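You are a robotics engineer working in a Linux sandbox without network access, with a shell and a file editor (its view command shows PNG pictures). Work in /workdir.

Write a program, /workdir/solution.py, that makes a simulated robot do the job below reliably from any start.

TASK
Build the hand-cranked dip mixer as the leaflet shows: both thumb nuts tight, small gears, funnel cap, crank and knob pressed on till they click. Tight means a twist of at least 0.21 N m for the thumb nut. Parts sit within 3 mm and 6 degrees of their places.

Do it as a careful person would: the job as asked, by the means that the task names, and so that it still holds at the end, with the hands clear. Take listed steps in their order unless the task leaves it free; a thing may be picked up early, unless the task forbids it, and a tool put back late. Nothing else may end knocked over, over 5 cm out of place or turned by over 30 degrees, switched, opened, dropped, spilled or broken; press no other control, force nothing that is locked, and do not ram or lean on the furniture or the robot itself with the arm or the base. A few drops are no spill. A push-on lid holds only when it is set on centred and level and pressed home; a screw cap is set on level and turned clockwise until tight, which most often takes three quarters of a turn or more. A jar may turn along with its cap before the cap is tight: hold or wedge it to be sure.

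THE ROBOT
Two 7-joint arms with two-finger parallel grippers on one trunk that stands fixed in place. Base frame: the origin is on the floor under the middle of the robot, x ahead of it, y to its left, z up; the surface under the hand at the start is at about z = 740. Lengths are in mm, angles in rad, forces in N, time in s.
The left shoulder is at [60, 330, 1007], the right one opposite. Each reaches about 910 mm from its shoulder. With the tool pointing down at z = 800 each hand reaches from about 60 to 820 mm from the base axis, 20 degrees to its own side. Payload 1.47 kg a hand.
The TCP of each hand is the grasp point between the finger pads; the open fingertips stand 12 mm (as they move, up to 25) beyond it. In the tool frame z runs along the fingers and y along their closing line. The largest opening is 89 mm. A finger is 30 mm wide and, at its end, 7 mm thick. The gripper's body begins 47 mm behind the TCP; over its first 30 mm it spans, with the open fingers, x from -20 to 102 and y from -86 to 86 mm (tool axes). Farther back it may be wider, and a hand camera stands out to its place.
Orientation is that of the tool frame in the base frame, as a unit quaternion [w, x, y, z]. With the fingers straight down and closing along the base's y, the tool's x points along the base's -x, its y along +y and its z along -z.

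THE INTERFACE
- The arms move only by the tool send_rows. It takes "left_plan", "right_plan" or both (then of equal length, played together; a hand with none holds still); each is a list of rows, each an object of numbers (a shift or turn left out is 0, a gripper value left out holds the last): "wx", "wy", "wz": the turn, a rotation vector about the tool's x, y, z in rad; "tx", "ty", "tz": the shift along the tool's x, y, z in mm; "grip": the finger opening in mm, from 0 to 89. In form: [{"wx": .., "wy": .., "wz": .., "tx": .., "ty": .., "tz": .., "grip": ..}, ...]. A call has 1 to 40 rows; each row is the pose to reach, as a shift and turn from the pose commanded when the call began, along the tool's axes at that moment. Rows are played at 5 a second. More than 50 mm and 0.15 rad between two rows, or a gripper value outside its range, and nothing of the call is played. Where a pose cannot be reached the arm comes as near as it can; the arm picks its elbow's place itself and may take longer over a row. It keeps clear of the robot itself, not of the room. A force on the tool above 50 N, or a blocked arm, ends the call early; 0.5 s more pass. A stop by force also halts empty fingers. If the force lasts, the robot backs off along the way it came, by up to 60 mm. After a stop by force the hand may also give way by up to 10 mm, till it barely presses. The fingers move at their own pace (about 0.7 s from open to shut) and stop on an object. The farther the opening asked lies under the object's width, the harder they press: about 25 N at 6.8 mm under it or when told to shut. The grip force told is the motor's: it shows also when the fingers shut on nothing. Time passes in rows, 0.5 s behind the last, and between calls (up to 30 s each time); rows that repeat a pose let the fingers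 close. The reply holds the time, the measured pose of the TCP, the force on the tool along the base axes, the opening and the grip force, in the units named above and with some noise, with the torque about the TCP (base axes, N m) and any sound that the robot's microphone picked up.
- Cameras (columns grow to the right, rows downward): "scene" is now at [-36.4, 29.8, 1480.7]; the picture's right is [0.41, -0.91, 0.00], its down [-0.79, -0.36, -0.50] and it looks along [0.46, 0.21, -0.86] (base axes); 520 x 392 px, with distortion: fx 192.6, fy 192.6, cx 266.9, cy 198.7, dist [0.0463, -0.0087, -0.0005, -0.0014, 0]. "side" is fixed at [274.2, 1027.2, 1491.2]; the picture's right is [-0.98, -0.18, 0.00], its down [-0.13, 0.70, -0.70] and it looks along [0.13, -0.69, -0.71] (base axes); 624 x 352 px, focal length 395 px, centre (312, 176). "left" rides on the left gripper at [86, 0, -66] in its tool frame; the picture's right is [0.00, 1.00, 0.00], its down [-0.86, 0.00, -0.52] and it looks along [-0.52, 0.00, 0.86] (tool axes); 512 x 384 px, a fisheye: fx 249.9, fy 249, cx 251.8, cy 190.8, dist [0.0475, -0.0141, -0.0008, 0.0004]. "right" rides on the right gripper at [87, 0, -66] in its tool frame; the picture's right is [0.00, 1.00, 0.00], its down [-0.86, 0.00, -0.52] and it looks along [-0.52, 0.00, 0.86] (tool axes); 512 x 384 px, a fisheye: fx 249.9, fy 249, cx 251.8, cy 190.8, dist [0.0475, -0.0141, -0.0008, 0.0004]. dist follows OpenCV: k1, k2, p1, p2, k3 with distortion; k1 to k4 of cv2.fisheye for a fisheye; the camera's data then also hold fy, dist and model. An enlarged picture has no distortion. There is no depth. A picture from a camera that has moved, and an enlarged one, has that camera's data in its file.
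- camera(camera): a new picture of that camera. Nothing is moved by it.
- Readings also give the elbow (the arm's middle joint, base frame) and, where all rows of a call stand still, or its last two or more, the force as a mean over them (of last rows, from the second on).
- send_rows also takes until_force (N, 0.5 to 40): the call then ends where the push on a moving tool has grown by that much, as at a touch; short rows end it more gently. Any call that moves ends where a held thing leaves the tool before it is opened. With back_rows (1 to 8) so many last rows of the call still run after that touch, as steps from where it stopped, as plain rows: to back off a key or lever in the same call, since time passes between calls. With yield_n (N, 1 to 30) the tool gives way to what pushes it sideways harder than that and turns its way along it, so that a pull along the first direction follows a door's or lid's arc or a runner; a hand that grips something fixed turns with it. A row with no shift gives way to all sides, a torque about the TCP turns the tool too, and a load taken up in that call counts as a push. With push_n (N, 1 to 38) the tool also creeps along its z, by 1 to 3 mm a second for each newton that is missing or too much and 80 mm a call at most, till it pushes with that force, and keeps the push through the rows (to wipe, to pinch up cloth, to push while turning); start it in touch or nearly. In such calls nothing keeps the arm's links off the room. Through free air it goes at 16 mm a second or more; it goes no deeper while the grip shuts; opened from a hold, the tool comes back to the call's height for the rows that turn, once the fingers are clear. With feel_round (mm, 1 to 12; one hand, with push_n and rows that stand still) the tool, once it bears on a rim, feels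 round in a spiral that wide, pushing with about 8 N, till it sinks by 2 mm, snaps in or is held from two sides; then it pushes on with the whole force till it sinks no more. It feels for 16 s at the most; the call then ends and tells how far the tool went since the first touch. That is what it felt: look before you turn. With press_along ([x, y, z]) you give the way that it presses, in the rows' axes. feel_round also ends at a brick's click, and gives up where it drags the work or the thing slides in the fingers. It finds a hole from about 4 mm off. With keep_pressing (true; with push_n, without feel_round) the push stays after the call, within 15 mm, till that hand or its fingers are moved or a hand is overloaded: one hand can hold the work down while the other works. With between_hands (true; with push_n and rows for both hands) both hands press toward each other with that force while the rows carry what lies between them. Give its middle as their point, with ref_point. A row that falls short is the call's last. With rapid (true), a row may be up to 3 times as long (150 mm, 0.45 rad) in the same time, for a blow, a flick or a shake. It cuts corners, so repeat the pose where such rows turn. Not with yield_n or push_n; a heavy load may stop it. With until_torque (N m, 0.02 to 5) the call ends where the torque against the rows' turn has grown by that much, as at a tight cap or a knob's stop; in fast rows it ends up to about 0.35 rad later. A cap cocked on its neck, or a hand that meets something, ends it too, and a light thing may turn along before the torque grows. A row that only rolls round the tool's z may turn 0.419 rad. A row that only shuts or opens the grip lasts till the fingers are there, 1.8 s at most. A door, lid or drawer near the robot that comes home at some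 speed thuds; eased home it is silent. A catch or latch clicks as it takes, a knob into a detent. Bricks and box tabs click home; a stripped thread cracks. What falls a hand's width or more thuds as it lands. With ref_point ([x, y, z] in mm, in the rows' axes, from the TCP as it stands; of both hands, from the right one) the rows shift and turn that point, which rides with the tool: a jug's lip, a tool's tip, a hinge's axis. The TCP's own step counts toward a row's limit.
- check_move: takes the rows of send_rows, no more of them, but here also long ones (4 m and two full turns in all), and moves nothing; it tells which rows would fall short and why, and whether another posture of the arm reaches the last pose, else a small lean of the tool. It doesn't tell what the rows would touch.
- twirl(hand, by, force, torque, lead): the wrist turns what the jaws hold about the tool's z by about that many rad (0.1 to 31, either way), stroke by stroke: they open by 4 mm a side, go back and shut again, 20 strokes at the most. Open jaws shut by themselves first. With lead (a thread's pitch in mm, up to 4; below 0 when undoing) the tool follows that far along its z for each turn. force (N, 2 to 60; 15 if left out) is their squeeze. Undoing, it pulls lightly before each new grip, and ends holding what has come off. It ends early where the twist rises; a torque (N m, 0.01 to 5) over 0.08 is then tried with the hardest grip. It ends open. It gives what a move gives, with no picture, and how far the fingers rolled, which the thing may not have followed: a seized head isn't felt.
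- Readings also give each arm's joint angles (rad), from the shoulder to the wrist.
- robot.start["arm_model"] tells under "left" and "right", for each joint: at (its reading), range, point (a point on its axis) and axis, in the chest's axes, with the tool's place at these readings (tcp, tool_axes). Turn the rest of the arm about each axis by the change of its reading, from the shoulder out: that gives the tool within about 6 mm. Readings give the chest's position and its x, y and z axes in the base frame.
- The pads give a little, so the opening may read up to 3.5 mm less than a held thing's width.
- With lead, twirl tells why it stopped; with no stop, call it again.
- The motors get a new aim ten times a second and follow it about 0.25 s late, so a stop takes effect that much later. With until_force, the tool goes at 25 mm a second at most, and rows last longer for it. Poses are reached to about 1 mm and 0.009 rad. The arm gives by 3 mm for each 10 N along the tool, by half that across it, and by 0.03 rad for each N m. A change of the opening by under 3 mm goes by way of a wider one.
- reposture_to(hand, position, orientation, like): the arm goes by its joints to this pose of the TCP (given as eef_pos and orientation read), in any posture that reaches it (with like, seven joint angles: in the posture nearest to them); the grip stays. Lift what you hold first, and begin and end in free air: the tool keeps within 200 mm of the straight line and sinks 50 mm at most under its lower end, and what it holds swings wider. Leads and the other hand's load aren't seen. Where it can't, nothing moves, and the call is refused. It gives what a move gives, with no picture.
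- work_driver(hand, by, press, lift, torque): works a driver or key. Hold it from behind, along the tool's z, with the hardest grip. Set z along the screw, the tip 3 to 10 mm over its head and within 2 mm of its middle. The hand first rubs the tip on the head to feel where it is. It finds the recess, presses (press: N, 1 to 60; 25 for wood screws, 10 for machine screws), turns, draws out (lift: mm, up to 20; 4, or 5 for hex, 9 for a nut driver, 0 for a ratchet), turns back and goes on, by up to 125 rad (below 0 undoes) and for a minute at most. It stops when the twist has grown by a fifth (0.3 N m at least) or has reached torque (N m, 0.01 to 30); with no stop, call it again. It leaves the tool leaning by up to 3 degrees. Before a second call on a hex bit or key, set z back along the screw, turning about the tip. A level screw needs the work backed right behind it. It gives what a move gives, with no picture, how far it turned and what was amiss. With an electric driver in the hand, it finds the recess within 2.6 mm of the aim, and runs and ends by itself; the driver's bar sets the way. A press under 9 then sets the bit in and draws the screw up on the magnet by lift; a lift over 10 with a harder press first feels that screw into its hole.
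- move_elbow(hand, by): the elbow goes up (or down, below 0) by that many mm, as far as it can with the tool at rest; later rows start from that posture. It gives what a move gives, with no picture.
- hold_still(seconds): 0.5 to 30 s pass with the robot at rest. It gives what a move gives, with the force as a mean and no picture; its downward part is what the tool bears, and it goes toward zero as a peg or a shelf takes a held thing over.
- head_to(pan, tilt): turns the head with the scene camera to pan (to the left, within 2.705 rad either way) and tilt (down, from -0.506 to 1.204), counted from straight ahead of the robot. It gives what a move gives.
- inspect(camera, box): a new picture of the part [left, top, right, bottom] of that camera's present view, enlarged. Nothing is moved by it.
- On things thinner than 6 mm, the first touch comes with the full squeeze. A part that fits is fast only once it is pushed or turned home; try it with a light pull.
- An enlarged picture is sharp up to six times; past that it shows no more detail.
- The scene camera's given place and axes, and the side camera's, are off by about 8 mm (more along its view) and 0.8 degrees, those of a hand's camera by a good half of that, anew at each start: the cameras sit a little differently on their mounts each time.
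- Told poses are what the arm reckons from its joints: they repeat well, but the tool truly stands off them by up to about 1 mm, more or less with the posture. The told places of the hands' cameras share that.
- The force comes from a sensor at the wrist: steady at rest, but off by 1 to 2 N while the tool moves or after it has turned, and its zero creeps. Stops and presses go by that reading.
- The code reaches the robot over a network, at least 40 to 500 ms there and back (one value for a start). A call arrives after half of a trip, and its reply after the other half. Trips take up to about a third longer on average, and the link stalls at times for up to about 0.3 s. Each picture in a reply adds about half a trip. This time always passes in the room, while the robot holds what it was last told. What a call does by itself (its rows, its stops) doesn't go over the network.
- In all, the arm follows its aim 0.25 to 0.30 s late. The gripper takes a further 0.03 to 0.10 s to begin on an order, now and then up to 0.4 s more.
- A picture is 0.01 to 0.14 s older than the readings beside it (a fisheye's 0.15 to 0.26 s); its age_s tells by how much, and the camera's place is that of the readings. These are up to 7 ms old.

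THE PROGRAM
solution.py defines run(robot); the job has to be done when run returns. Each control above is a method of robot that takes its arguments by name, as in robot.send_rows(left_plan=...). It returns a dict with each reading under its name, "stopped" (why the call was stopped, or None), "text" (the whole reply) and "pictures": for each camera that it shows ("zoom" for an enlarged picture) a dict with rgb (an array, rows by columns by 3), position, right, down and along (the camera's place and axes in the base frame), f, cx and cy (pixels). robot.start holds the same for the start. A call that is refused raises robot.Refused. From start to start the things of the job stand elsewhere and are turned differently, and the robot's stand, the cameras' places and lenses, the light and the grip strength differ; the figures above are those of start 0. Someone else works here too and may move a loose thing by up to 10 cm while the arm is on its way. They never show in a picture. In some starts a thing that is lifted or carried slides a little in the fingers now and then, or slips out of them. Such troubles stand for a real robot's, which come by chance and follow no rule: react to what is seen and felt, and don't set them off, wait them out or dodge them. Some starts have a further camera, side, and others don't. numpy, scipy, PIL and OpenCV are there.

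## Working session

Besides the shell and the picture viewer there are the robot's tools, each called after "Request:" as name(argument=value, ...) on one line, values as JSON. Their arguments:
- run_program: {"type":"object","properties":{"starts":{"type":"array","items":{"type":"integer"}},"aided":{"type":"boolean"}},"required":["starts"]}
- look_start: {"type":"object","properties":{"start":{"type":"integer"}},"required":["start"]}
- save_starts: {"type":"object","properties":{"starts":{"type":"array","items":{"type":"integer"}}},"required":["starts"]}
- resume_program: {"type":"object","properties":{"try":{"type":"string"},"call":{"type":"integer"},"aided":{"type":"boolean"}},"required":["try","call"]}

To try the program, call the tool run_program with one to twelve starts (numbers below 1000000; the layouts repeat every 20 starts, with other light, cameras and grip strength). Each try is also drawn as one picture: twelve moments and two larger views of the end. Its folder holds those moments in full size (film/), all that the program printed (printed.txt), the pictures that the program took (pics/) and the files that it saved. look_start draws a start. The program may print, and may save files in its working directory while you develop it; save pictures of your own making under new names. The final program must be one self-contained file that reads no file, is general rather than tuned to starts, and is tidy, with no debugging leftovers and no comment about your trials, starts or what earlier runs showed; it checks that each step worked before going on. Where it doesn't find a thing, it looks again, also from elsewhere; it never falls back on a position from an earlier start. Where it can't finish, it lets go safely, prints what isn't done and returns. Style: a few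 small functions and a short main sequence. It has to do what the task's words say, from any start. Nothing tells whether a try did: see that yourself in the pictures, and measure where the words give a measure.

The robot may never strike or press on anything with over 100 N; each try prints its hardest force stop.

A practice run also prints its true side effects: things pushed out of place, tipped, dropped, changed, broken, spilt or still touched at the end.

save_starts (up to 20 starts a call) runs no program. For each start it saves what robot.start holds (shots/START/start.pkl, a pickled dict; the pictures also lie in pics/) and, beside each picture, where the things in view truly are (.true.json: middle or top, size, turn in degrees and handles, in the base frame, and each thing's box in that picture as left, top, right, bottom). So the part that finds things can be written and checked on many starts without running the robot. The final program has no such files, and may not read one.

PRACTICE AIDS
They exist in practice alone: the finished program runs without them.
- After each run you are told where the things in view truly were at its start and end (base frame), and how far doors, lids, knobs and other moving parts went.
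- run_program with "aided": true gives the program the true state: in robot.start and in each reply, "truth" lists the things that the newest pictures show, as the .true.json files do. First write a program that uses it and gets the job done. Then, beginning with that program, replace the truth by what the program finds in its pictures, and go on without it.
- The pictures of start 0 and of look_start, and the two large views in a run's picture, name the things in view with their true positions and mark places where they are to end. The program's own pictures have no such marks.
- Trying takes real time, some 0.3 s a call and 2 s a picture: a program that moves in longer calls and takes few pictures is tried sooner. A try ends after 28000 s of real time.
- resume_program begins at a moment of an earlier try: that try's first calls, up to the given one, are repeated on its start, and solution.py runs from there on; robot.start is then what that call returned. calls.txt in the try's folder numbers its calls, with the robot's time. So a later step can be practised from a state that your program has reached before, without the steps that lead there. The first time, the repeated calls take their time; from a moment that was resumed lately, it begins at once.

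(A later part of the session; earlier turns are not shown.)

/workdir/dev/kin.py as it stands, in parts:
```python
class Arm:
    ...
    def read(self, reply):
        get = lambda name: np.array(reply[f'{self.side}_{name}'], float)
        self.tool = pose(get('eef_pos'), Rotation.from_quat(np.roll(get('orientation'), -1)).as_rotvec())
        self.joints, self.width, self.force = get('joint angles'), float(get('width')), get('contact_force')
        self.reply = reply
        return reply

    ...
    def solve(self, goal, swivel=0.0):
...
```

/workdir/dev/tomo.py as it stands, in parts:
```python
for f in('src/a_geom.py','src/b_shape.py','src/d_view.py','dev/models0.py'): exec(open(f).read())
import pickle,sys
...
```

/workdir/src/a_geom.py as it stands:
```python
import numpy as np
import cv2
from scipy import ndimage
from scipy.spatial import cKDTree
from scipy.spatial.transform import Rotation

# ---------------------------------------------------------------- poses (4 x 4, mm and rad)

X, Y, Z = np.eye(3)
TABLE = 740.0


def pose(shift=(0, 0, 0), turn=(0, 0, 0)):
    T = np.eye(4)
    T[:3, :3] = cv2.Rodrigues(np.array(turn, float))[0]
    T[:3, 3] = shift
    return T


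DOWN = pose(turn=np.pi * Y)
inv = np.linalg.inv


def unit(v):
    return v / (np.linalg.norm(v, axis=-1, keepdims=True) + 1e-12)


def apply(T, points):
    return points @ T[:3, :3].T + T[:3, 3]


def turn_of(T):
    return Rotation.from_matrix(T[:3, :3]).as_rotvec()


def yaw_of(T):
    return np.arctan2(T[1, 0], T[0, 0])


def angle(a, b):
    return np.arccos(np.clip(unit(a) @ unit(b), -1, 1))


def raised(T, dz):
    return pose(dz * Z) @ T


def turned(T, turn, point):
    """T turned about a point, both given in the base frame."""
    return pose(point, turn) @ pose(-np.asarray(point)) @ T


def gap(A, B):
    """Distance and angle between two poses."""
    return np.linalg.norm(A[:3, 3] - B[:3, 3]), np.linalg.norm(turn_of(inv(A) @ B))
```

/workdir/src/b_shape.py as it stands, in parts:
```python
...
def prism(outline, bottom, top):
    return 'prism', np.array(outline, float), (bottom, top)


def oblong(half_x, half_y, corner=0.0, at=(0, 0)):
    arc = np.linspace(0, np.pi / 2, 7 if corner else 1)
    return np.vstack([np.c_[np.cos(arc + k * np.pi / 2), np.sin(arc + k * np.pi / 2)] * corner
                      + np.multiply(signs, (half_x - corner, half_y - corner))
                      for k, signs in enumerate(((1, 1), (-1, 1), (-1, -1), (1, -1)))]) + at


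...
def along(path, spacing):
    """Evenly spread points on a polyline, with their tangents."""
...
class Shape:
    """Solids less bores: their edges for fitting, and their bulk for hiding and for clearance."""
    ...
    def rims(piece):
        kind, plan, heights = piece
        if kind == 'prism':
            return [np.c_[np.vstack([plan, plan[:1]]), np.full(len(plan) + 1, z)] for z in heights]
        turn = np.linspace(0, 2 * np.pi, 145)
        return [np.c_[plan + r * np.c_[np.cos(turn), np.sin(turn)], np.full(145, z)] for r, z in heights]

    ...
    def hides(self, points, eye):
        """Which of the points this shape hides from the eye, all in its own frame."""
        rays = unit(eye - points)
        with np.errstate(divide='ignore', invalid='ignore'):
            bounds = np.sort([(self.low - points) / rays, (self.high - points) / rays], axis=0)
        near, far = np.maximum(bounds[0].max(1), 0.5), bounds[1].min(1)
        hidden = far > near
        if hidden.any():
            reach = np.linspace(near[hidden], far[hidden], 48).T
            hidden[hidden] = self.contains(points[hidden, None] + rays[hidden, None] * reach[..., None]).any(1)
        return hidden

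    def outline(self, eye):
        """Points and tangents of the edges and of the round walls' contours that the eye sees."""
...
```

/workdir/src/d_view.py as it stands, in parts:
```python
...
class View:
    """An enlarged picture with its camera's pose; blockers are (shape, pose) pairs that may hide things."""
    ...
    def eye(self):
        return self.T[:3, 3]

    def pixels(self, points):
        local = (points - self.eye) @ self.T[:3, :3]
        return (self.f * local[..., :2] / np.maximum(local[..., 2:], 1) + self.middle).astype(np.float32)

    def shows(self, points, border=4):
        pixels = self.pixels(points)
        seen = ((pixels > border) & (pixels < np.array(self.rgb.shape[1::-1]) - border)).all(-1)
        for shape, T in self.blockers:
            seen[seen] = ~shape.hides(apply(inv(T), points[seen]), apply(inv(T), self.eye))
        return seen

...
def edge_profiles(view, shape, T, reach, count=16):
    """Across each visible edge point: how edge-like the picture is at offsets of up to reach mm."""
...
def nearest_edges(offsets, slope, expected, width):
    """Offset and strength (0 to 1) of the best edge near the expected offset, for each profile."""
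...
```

View /workdir/dev/o.png

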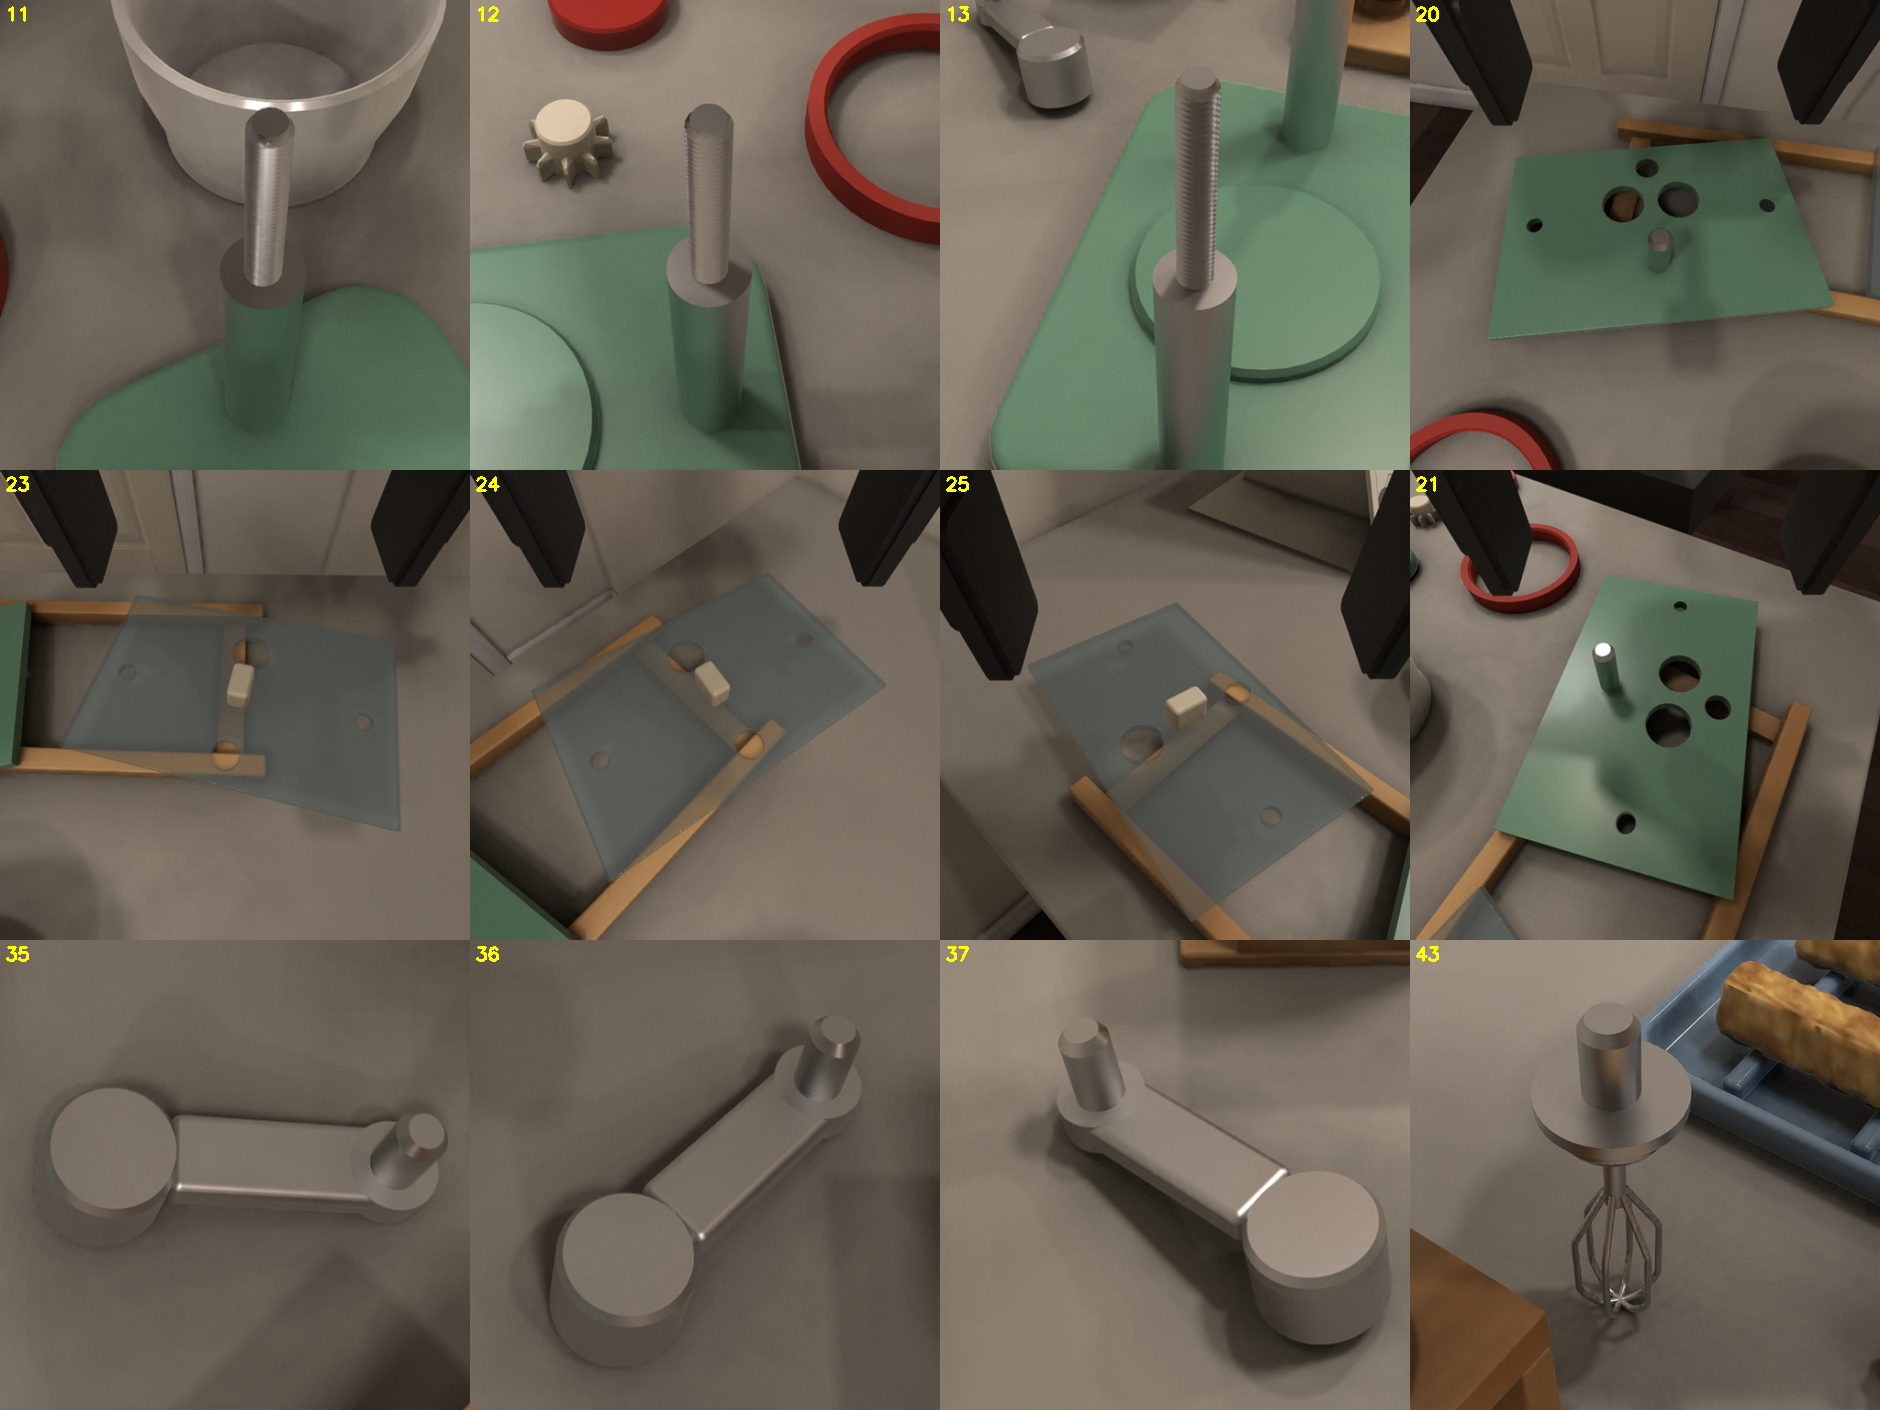

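```bash
cd /workdir && cat > dev/fv.py <<'EOF'
import pickle,numpy as np,cv2
P=[p for p in pickle.load(open('dev/S/12.pkl','rb')) if p['tag'][0]=='f' and p['hand']=='left']
for p in P: print(p['tag'],p['w'],p['f'],p['cx'],p['cy'],p['rgb'].shape,p['tcp'])
ims=[]
for p in P:
    im=(255*(p['rgb']/255.)**.45).astype(np.uint8);im=cv2.resize(im,None,fx=1.8,fy=1.8,interpolation=cv2.INTER_CUBIC)
    c=np.zeros((925,925,3),np.uint8);c[:im.shape[0],:im.shape[1]]=im;ims.append(c)
cv2.imwrite('dev/o.png',np.vstack([np.hstack(ims[:2]),np.hstack(ims[2:4])])[...,::-1])
EOF
python3 dev/fv.py
```

```text
f89a 88.9 681.7 684.2 -66.9 (512, 512, 3) [419.5, 329.8, 1019.3]
f89b 88.9 676.2 -175.0 -65.3 (512, 512, 3) [419.5, 329.8, 1019.3]
f45 44.9 549.9 260.9 89.1 (512, 512, 3) [419.8, 330.2, 1019.4]
f10 9.4 972.4 263.7 2.8 (512, 512, 3) [419.8, 330.2, 1019.5]
```

View /workdir/dev/o.png

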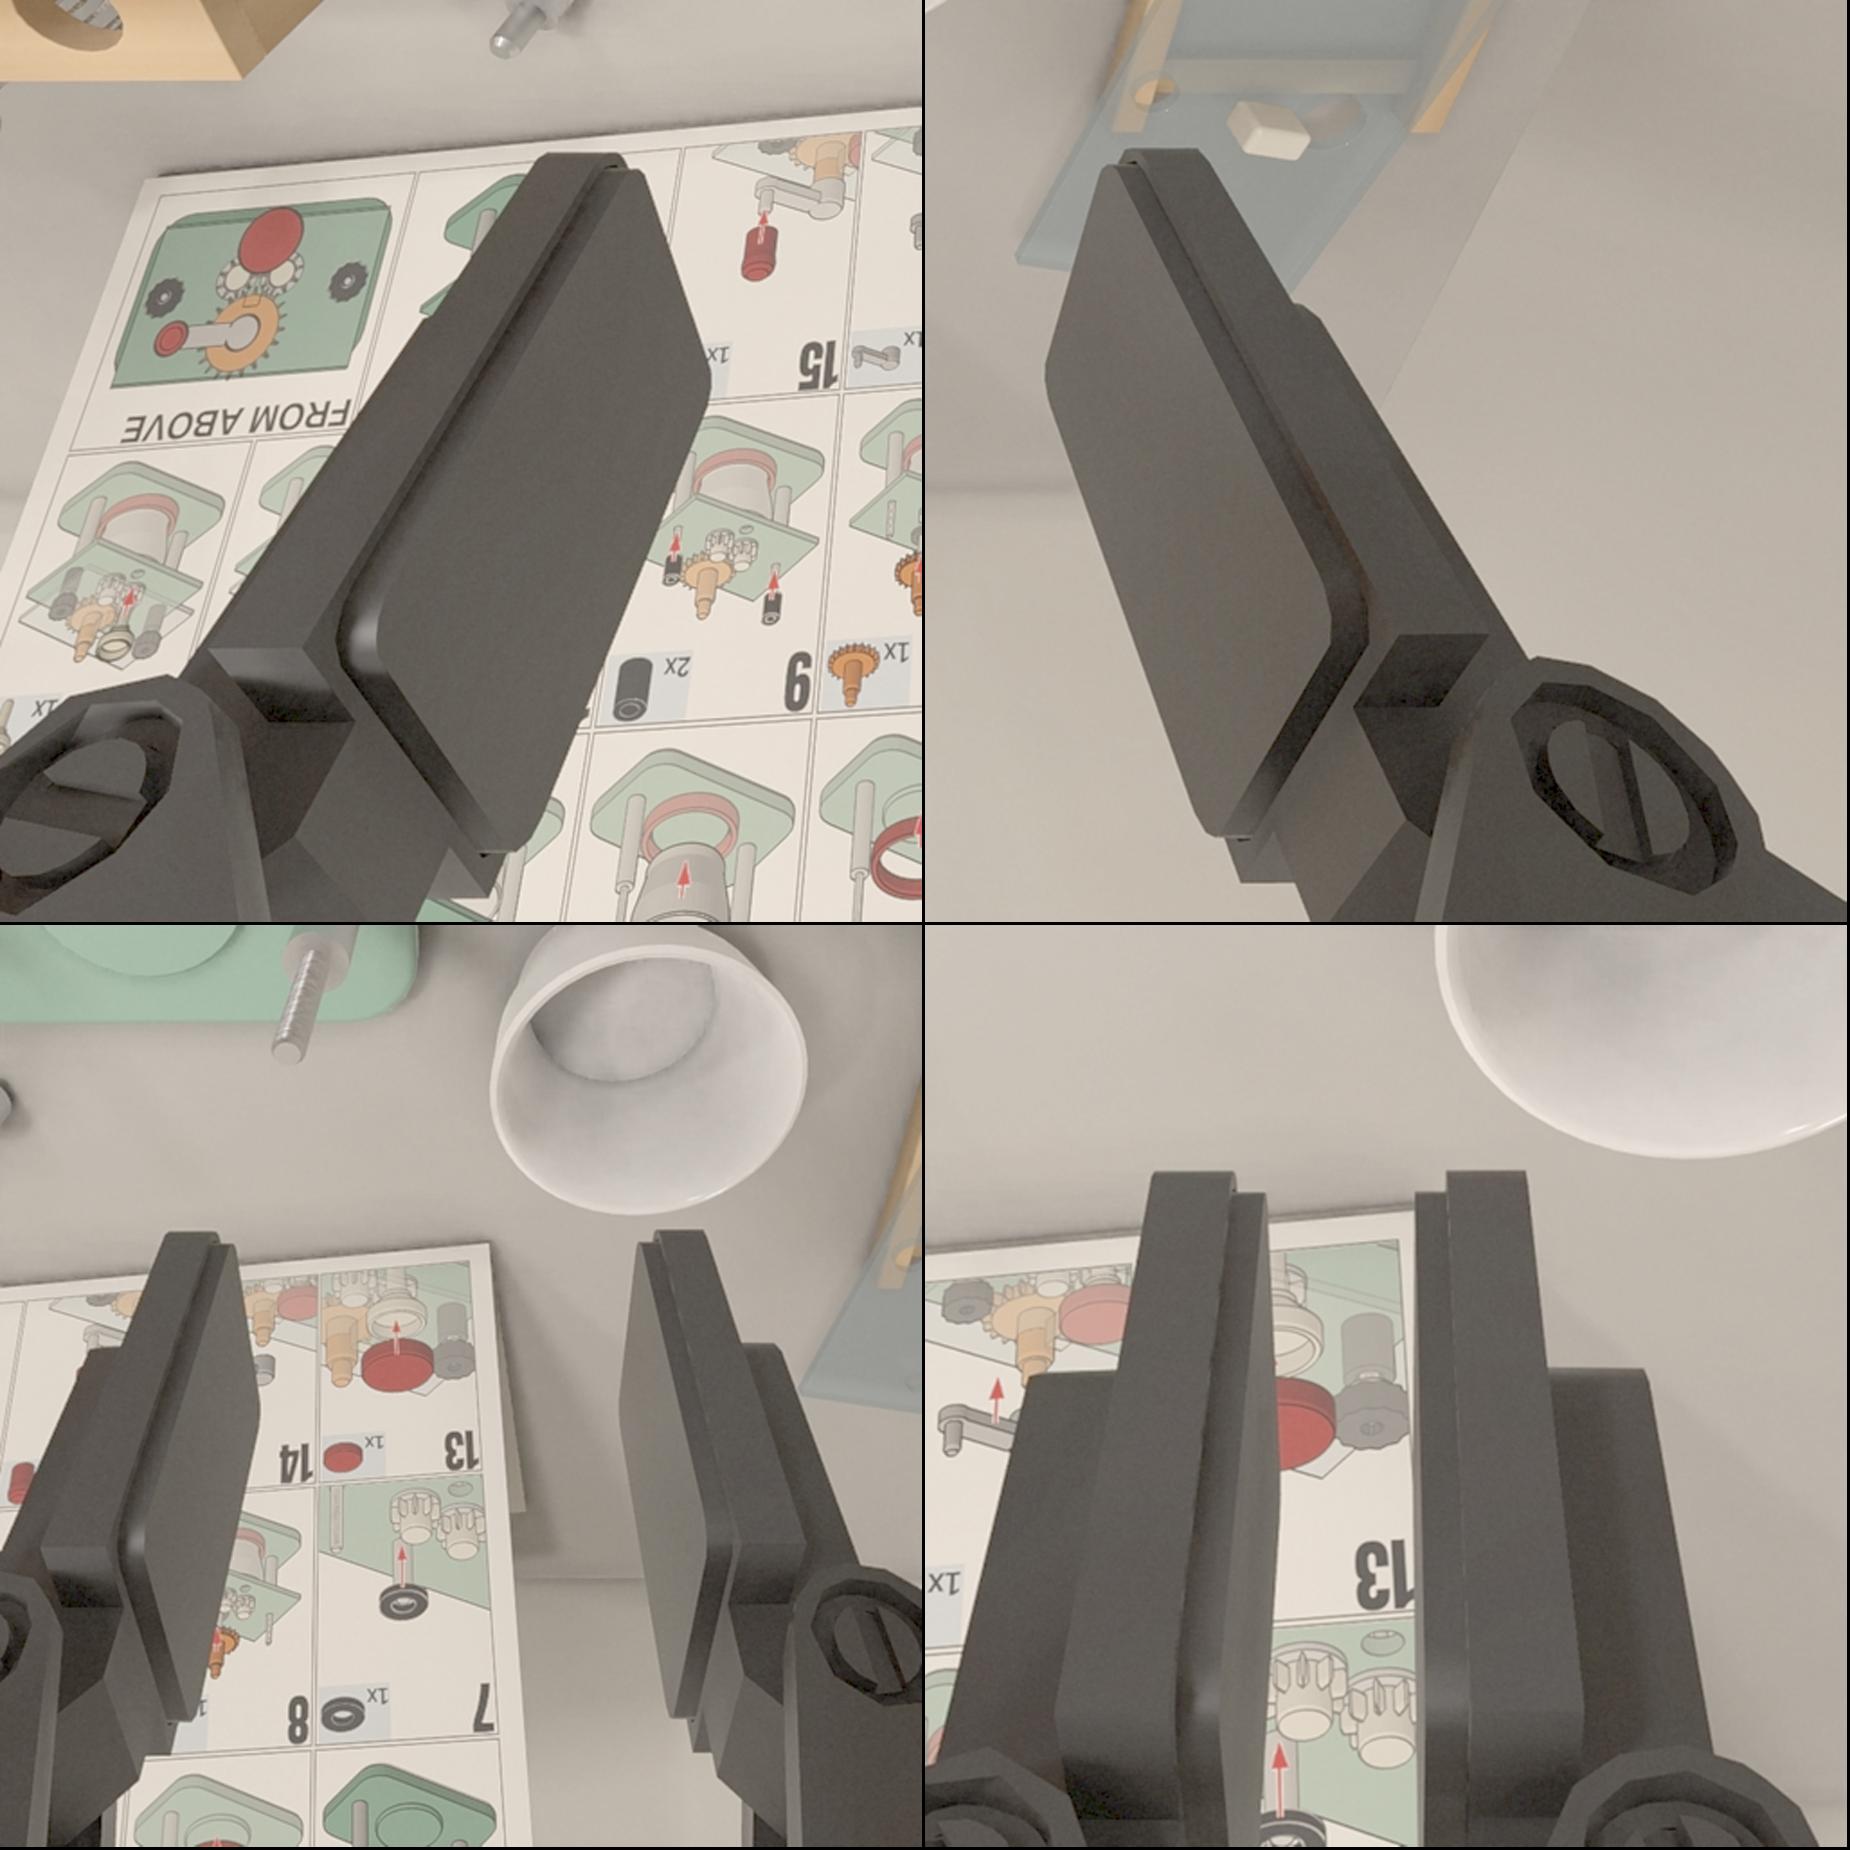

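```bash
cd /workdir && cat > dev/gba.py <<'EOF'
for f in('src/a_geom.py','src/b_shape.py','src/d_view.py'): exec(open(f).read())
import pickle,sys
np.set_printoptions(precision=2,suppress=True,linewidth=200)
def fixed_edges(solids,bores,counts=None,spacing=None):
    paths=[p for piece in(*solids,*bores) for p in Shape.rims(piece)]
    L=[np.linalg.norm(np.diff(p,axis=0),axis=1).sum() for p in paths]
    if counts is None: counts=[max(1,int(l/spacing)) for l in L]
    return np.vstack([along(p,l/(c+.5)) for p,l,c in zip(paths,L,counts)])[:,:3],counts
def build(make,th):
    sp=make(*th);sh=Shape(*sp);b=sp[1] if len(sp)>1 else ()
    e0,c=fixed_edges(sp[0],b,spacing=sh.spacing);J=[]
    for k in range(len(th)):
        t=np.array(th,float);t[k]+=.01;s=make(*t);J.append((fixed_edges(s[0],s[1] if len(s)>1 else (),c)[0]-e0)/.01)
    return sh,cKDTree(e0),np.array(J).reshape(len(th),len(e0),3)
def draw(v,shape,T,im=None,s=1,col=(0,255,255)):
    im=cv2.resize(v.rgb,None,fx=s,fy=s,interpolation=cv2.INTER_CUBIC) if im is None else im
    L=shape.outline(apply(inv(T),v.eye));p=apply(T,L[:,:3]);p=p[v.shows(p)]
    for u in (v.pixels(p)+.5)*s-.5: cv2.circle(im,(u*16).astype(int).tolist(),12,col,-1,cv2.LINE_AA,4)
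    return im
def gba(shapes,objs,obs,M,reaches,msig=(3,.008),dimsig=1.,verbose=True,wobs=30):
    """shapes name->[make,theta]; objs key->[name,T,sig6,T0]; obs (picture,camkey,objkey,pre,blockers)"""
    th0={n:np.array(s[1],float) for n,s in shapes.items()}
    for reach in reaches:
        ix={};n=0
        for key,size in[(('s',k),len(s[1])) for k,s in shapes.items()]+[(('o',k),6) for k in objs]+[(('m',k),6) for k in M]: ix[key]=np.arange(n,n+size);n+=size
        A=np.zeros((n,n));b=np.zeros(n);B={k:build(*s) for k,s in shapes.items()}
        def prior(i,sig,err): A[i,i]+=1/np.square(sig);b[i]+=err/np.square(sig)
        for k,s in shapes.items(): prior(ix['s',k],dimsig,th0[k]-s[1])
        for k,o in objs.items(): prior(ix['o',k],np.array(o[2]),np.r_[o[3][:3,3]-o[1][:3,3],turn_of(o[3]@inv(o[1]))])
        for k,m in M.items(): prior(ix['m',k],np.repeat(msig,3),-np.r_[m[:3,3],turn_of(m)])
        res=[]
        for pic,ck,ok,pre,bl in obs:
            name,T=objs[ok][:2];T=pre@T;sh,tree,Jd=B[name];v=View(pic,M[ck],bl(B,objs) if bl else ());r=edge_profiles(v,sh,T,reach)
            if r is None: continue
            p,m,off,sl,px=r;d,w=nearest_edges(off,sl,np.zeros(len(p)),reach/2);w=w**2/(1+(d/(reach/6))**2)**2;res.append((np.sum(w*d*d),w.sum(),len(w)));w=w*wobs/len(p)/(px*.7+.05)**2/4
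            near=tree.query(apply(inv(T),p))[1];R=v.T[:3,:3]
            J=np.c_[np.einsum('kni,ni->nk',Jd[:,near],m@T[:3,:3]),m,np.cross(p-T[:3,3],m),-m@R,-np.cross(p-v.eye,m)@R];i=np.r_[ix['s',name],ix['o',ok],ix['m',ck]]
            A[np.ix_(i,i)]+=J.T@(J*w[:,None]);b[i]+=J.T@(w*d)
        x=np.linalg.solve(A,b)
        for k,s in shapes.items(): s[1]=s[1]+x[ix['s',k]]
        for k,o in objs.items(): e=x[ix['o',k]];o[1]=pose(e[:3])@turned(o[1],e[3:],o[1][:3,3])
        for k in M: e=x[ix['m',k]];M[k]=M[k]@pose(e[:3],e[3:])
        r=np.sum(res,0)
        if verbose: print('reach',reach,'rms %.3f'%np.sqrt(r[0]/r[1]),'inl %.2f'%(r[1]/r[2]),flush=True)
    return B,np.linalg.inv(A),ix
EOF
cat > dev/fing.py <<'EOF'
exec(open('dev/gba.py').read())
def finger(px,p0,p1,pc,pt,qx,q0,q1,qc,qt,bx,b0,bt):
    return [prism(oblong(px,(p1-p0)/2,pc,(0,-(p0+p1)/2)),0,pt),prism(oblong(qx,(q1-q0)/2,qc,(0,-(q0+q1)/2)),pt,qt),prism(oblong(bx,(62-b0)/2,0,(0,-(62+b0)/2)),qt,bt)],
def fpose(w,side):
    T=np.eye(4);T[:3,:3]=np.array([[-side,0,0],[0,0,1],[0,side,0]]).T;T[:3,3]=0,side*w/2,np.sqrt(55**2-(w/2-9)**2)-30;return T
if __name__=='__main__':
    cal=pickle.load(open('dev/cal_ba.pkl','rb'))
    obs=[];M={};objs={}
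    for s in range(int(sys.argv[1])):
        for p in pickle.load(open(f'dev/S/{s}.pkl','rb')):
            if p['tag'][0]!='f':continue
            Ti=inv(pose(p['tcp'],Rotation.from_quat(np.roll(p['q'],-1)).as_rotvec()));p=dict(p,position=apply(Ti,np.array(p['position'])),**{k:Ti[:3,:3]@p[k] for k in('right','down','along')})
            M[s,p['hand']]=np.eye(4);w0=int(p['tag'][1:3])
            for side in(-1,1):
                if p['tag'][3:]=='ab'[side<0]: continue
                T=fpose(w0,side);objs[w0,side]=['f',T,[.01,.3,.3 if w0!=10 else .01,1e-4,1e-4,1e-4],T];obs.append((p,(s,p['hand']),(w0,side),fpose(p['w'],side)@inv(T),None))
    shapes=dict(f=[finger,np.array([14,1,43,3,2,15,0,46,3,7,8,9,13.5])])
    gba(shapes,objs,obs,M,[8,8,8,5,5,5,3,3,3],dimsig=.01)
    B,C,ix=gba(shapes,objs,obs,M,[3,3,2,2,2,1.5,1.5,1,1,.7,.7,.5,.5],dimsig=1.5)
    print(shapes['f'][1]);print({k:o[1][:3,3]-o[3][:3,3] for k,o in objs.items()})
    for k in list(M)[:26]: print(k,M[k][:3,3],np.degrees(turn_of(M[k])),'| ba',cal[k][:3],np.degrees(cal[k][3:]))
    pickle.dump((M,shapes['f'][1]),open('dev/fing.pkl','wb'))
    ims=[]
    for o in(obs[0],obs[7],obs[2],obs[10]):
        v=View(o[0],M[o[1]]);v.rgb=(255*(v.rgb/255.)**.45).astype(np.uint8);ims.append(draw(v,B['f'][0],o[3]@objs[o[2]][1],s=1.4))
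    cv2.imwrite('dev/o.png',np.vstack([np.hstack(ims[:2]),np.hstack(ims[2:4])])[...,::-1])
EOF
time python3 dev/fing.py 20 | tail -34
```

```text
reach 1 rms 0.100 inl 0.18
reach 1 rms 0.099 inl 0.18
reach 0.7 rms 0.074 inl 0.14
reach 0.7 rms 0.073 inl 0.14
reach 0.5 rms 0.055 inl 0.11
reach 0.5 rms 0.055 inl 0.12
[14.72  1.22 42.8   3.29  1.94 15.6   0.2  45.71  3.44  7.03  7.67  8.64 13.98]
{(89, -1): array([ 0.  , -0.12,  0.05]), (89, 1): array([0.  , 0.04, 0.07]), (45, -1): array([-0.  , -0.  , -0.08]), (45, 1): array([ 0.  ,  0.06, -0.01]), (10, -1): array([-0.  ,  0.02, -0.  ]), (10, 1): array([-0.  ,  0.08, -0.  ])}
(0, 'left') [-1.32  2.38  1.67] [-0.04 -0.11 -0.17] | ba [ 1.02  3.39 -2.25] [-0.2  -0.33 -0.37]
(0, 'right') [ 0.37 -0.67  1.26] [ 0.04  0.04 -0.03] | ba [ 0.93 -4.1  10.12] [-0.61  0.26  0.05]
(1, 'left') [-1.39  0.34 -0.62] [-0.02 -0.07 -0.07] | ba [-0.59 -4.04  0.52] [-0.34 -0.33  0.01]
(1, 'right') [ 0.16  1.41 -0.95] [-0.05  0.12  0.08] | ba [-2.41 -0.62 -8.36] [-0.06 -0.16 -0.26]
(2, 'left') [ 0.91 -1.2  -1.65] [ 0.04  0.08 -0.19] | ba [ 4.38 -4.84  2.23] [-0.44  0.31 -0.08]
(2, 'right') [0.78 1.84 1.4 ] [-0.04  0.04 -0.09] | ba [ 5.18  2.64 -3.43] [-0.03 -0.37  0.2 ]
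(3, 'left') [ 0.09 -1.08 -0.81] [ 0.03 -0.08  0.  ] | ba [ 5.82 -0.26  5.23] [-0.45  0.15 -0.19]
(3, 'right') [-0.01  1.6  -0.21] [-0.05 -0.01  0.04] | ba [ 0.41  4.44 -5.88] [ 0.03 -0.17  0.14]
(4, 'left') [-0.42  0.52  1.14] [-0.01  0.02 -0.01] | ba [ 3.19 -3.55 -0.64] [ 0.16  0.23 -0.04]
(4, 'right') [-0.14 -1.83 -0.99] [ 0.05 -0.01 -0.06] | ba [-3.74  0.36  0.52] [-0.02 -0.13 -0.3 ]
(5, 'left') [-0.98 -0.26  0.89] [0.02 0.05 0.02] | ba [ 5.47 -2.56  0.59] [-0.81  0.18 -0.69]
(5, 'right') [-0.85  2.09  2.71] [-0.07  0.05  0.07] | ba [-2.36  4.64  0.82] [ 0.19  0.27 -0.04]
(6, 'left') [-0.22  0.85 -1.25] [-0.   -0.2   0.07] | ba [ 0.3   2.92 -4.2 ] [ 0.04 -0.54  0.01]
(6, 'right') [-0.7   0.4  -0.38] [-0.04 -0.14 -0.12] | ba [-2.7   8.2  -3.41] [0.39 0.18 0.27]
(7, 'left') [-0.3   3.    1.06] [-0.13  0.03 -0.14] | ba [ 0.95  0.37 -0.01] [-0.65 -0.01 -0.15]
(7, 'right') [-0.77  3.01  2.39] [-0.03  0.23  0.04] | ba [-0.91  1.82  1.89] [-0.27  0.37  0.16]
(8, 'left') [ 1.89  1.17 -0.28] [-0.05  0.14  0.17] | ba [ 1.95  1.19 -0.95] [-0.1   0.01  0.12]
(8, 'right') [1.21 0.92 2.21] [ 0.   -0.03  0.25] | ba [ 1.61 -1.97  5.02] [0.03 0.04 0.07]
(9, 'left') [-1.39  1.1   1.14] [-0.01  0.1  -0.06] | ba [ 0.22 -2.58  7.96] [ 0.18  0.11 -0.05]
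(9, 'right') [-0.35 -1.27 -1.9 ] [ 0.01 -0.06  0.02] | ba [ -2.29  -2.02 -10.86] [0.16 0.11 0.61]
(10, 'left') [ 0.34 -2.28 -0.93] [ 0.06  0.06 -0.08] | ba [ 3.41 -4.04 10.33] [-0.29 -0.22 -0.18]
(10, 'right') [0.13 1.03 1.02] [-0.03 -0.06 -0.06] | ba [1.01 0.12 9.86] [ 0.04 -0.28  0.11]
(11, 'left') [-1.35 -0.06 -1.65] [ 0.02 -0.05 -0.23] | ba [ 0.59 -3.88 -0.07] [-0.19 -0.34 -0.82]
(11, 'right') [-0.29  0.89  1.67] [-0.    0.01  0.11] | ba [ 3.93 -2.46 -2.15] [ 0.03  0.51 -0.2 ]
(12, 'left') [-0.46 -0.03 -0.08] [-0.01  0.04  0.01] | ba [ 2.6  -1.31  3.49] [-0.36  0.45  0.04]
(12, 'right') [-0.93 -0.68 -0.71] [-0.   -0.03 -0.11] | ba [-7.32  1.61 -3.05] [-0.09  0.17 -0.19]
real	0m46.696s
user	0m46.222s
sys	0m0.540s
```

View /workdir/dev/o.png

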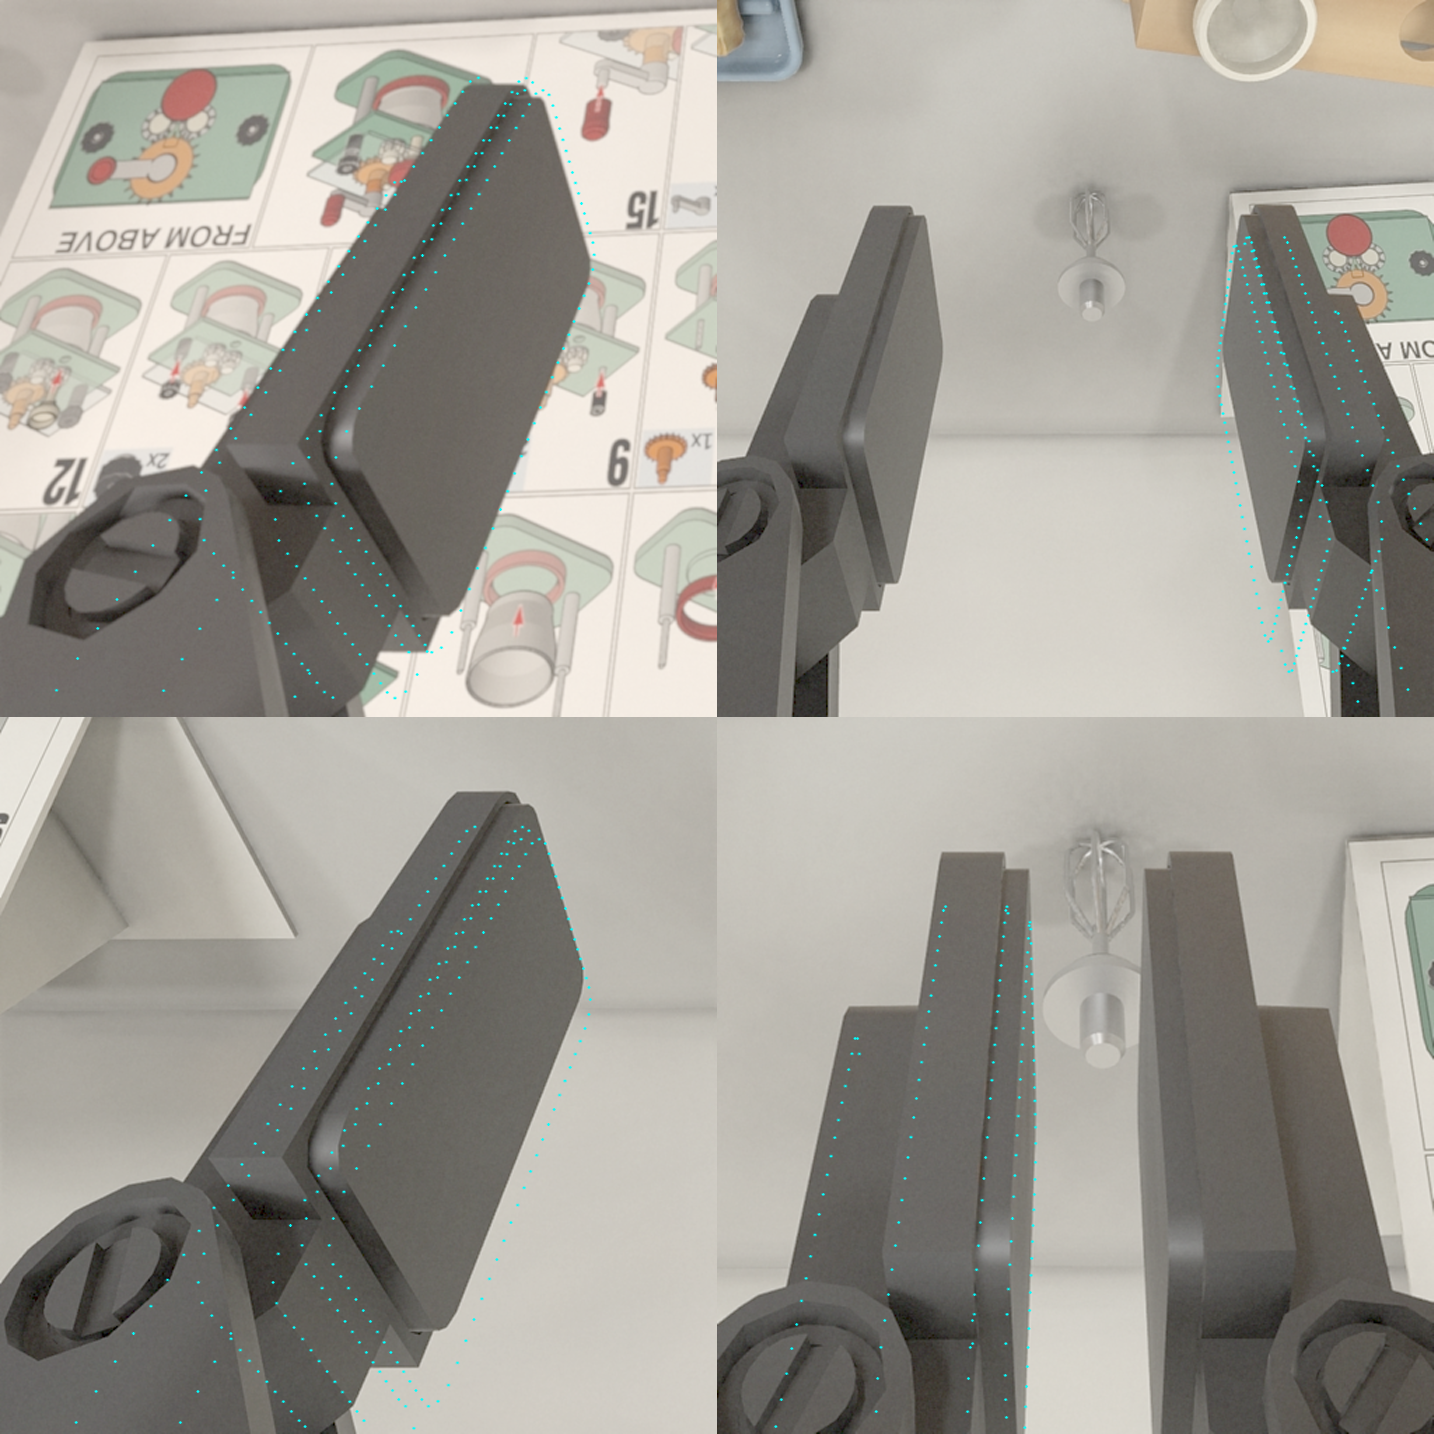

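```bash
cd /workdir && python3 - <<'EOF'
import re
s=open('dev/fing.py').read()
s=s.replace("if __name__","""_out=Shape.outline
def sil(self,eye):
    L=_out(self,eye);p=L[:,:3];ray=unit(p-eye);a=unit(np.cross(L[:,3:],ray))*.7
    keep=~(self.hides(p+a+60*ray,eye)&self.hides(p-a+60*ray,eye))&(p[:,1]>-38)
    return L[keep]
Shape.outline=sil
def mask(p):
    g=p['rgb'].mean(2);t=cv2.threshold(g.astype(np.uint8),0,255,cv2.THRESH_OTSU)[0]
    return dict(p,rgb=np.repeat((g>t*.8)[...,None],3,2).astype(np.uint8)*100)
if __name__""")
s=s.replace("[14,1,43,3,2,15,0,46,3,7,8,9,13.5]","[14,1,39,3,2,15,0,42,3,7,8,9,13.5]")
s=s.replace("gba(shapes,objs,obs,M,[8,8,8,5,5,5,3,3,3],dimsig=.01)","mo=[(mask(o[0]),*o[1:]) for o in obs];gba(shapes,objs,mo,M,[20,20,20,12,12,12,8,8,8,5,5,5],dimsig=.01);gba(shapes,objs,mo,M,[5,5,3,3,3,2,2,2],dimsig=1)")
s=s.replace("[3,3,2,2,2,1.5,1.5,1,1,.7,.7,.5,.5]","[1.5,1.5,1,1,.7,.7,.5,.5]").replace("[:26]","[:26:2]")
open('dev/fing.py','w').write(s)
s=open('src/b_shape.py').read()
s=s.replace("reach = np.linspace(near[hidden], far[hidden], 48).T","reach = np.linspace(near[hidden], far[hidden], 64).T")
open('src/b_shape.py','w').write(s)
EOF
time python3 dev/fing.py 20 | tail -24
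```

```text
reach 2 rms 0.109 inl 0.71
reach 1.5 rms 0.090 inl 0.68
reach 1.5 rms 0.083 inl 0.71
reach 1 rms 0.068 inl 0.62
reach 1 rms 0.068 inl 0.60
reach 0.7 rms 0.055 inl 0.51
reach 0.7 rms 0.054 inl 0.51
reach 0.5 rms 0.043 inl 0.43
reach 0.5 rms 0.042 inl 0.44
[14.64  1.19 38.41  2.83  1.98 15.92 -0.04 42.    3.8   6.97  7.82 16.29 13.98]
{(89, -1): array([ 0.  ,  0.03, -0.08]), (89, 1): array([0.  , 0.18, 0.02]), (45, -1): array([-0.  , -0.07, -0.06]), (45, 1): array([0.  , 0.04, 0.06]), (10, -1): array([-0.  , -0.07, -0.  ]), (10, 1): array([ 0., -0.,  0.])}
(0, 'left') [-1.56  2.11  3.25] [ 0.11 -0.04 -0.17] | ba [ 1.02  3.39 -2.25] [-0.2  -0.33 -0.37]
(1, 'left') [-2.05 -3.34  0.36] [ 0.13 -0.08  0.13] | ba [-0.59 -4.04  0.52] [-0.34 -0.33  0.01]
(2, 'left') [ 2.1  -1.32  1.56] [0.09 0.29 0.09] | ba [ 4.38 -4.84  2.23] [-0.44  0.31 -0.08]
(3, 'left') [ -1.03  -1.05 -14.52] [-0.21 -0.03 -0.03] | ba [ 5.82 -0.26  5.23] [-0.45  0.15 -0.19]
(4, 'left') [ 2.96 -5.05 -0.28] [ 0.09  0.05 -0.  ] | ba [ 3.19 -3.55 -0.64] [ 0.16  0.23 -0.04]
(5, 'left') [ 3.15 -1.47  2.  ] [ 0.09  0.49 -0.35] | ba [ 5.47 -2.56  0.59] [-0.81  0.18 -0.69]
(6, 'left') [-0.16  2.27 -3.54] [-0.01 -0.3   0.06] | ba [ 0.3   2.92 -4.2 ] [ 0.04 -0.54  0.01]
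(7, 'left') [-0.41  2.9   1.08] [-0.13  0.04 -0.14] | ba [ 0.95  0.37 -0.01] [-0.65 -0.01 -0.15]
(8, 'left') [ 1.75  1.41 -0.85] [0.02 0.23 0.11] | ba [ 1.95  1.19 -0.95] [-0.1   0.01  0.12]
(9, 'left') [-1.59 -1.38  5.09] [ 0.17  0.11 -0.22] | ba [ 0.22 -2.58  7.96] [ 0.18  0.11 -0.05]
(10, 'left') [ 3.68 -2.31  8.25] [ 0.16  0.02 -0.39] | ba [ 3.41 -4.04 10.33] [-0.29 -0.22 -0.18]
(11, 'left') [-1.46 -1.64  1.58] [ 0.19 -0.09 -0.37] | ba [ 0.59 -3.88 -0.07] [-0.19 -0.34 -0.82]
(12, 'left') [ 4.42 -0.37  3.82] [0.09 0.28 0.22] | ba [ 2.6  -1.31  3.49] [-0.36  0.45  0.04]
real	1m34.517s
user	1m19.678s
sys	0m15.356s
```

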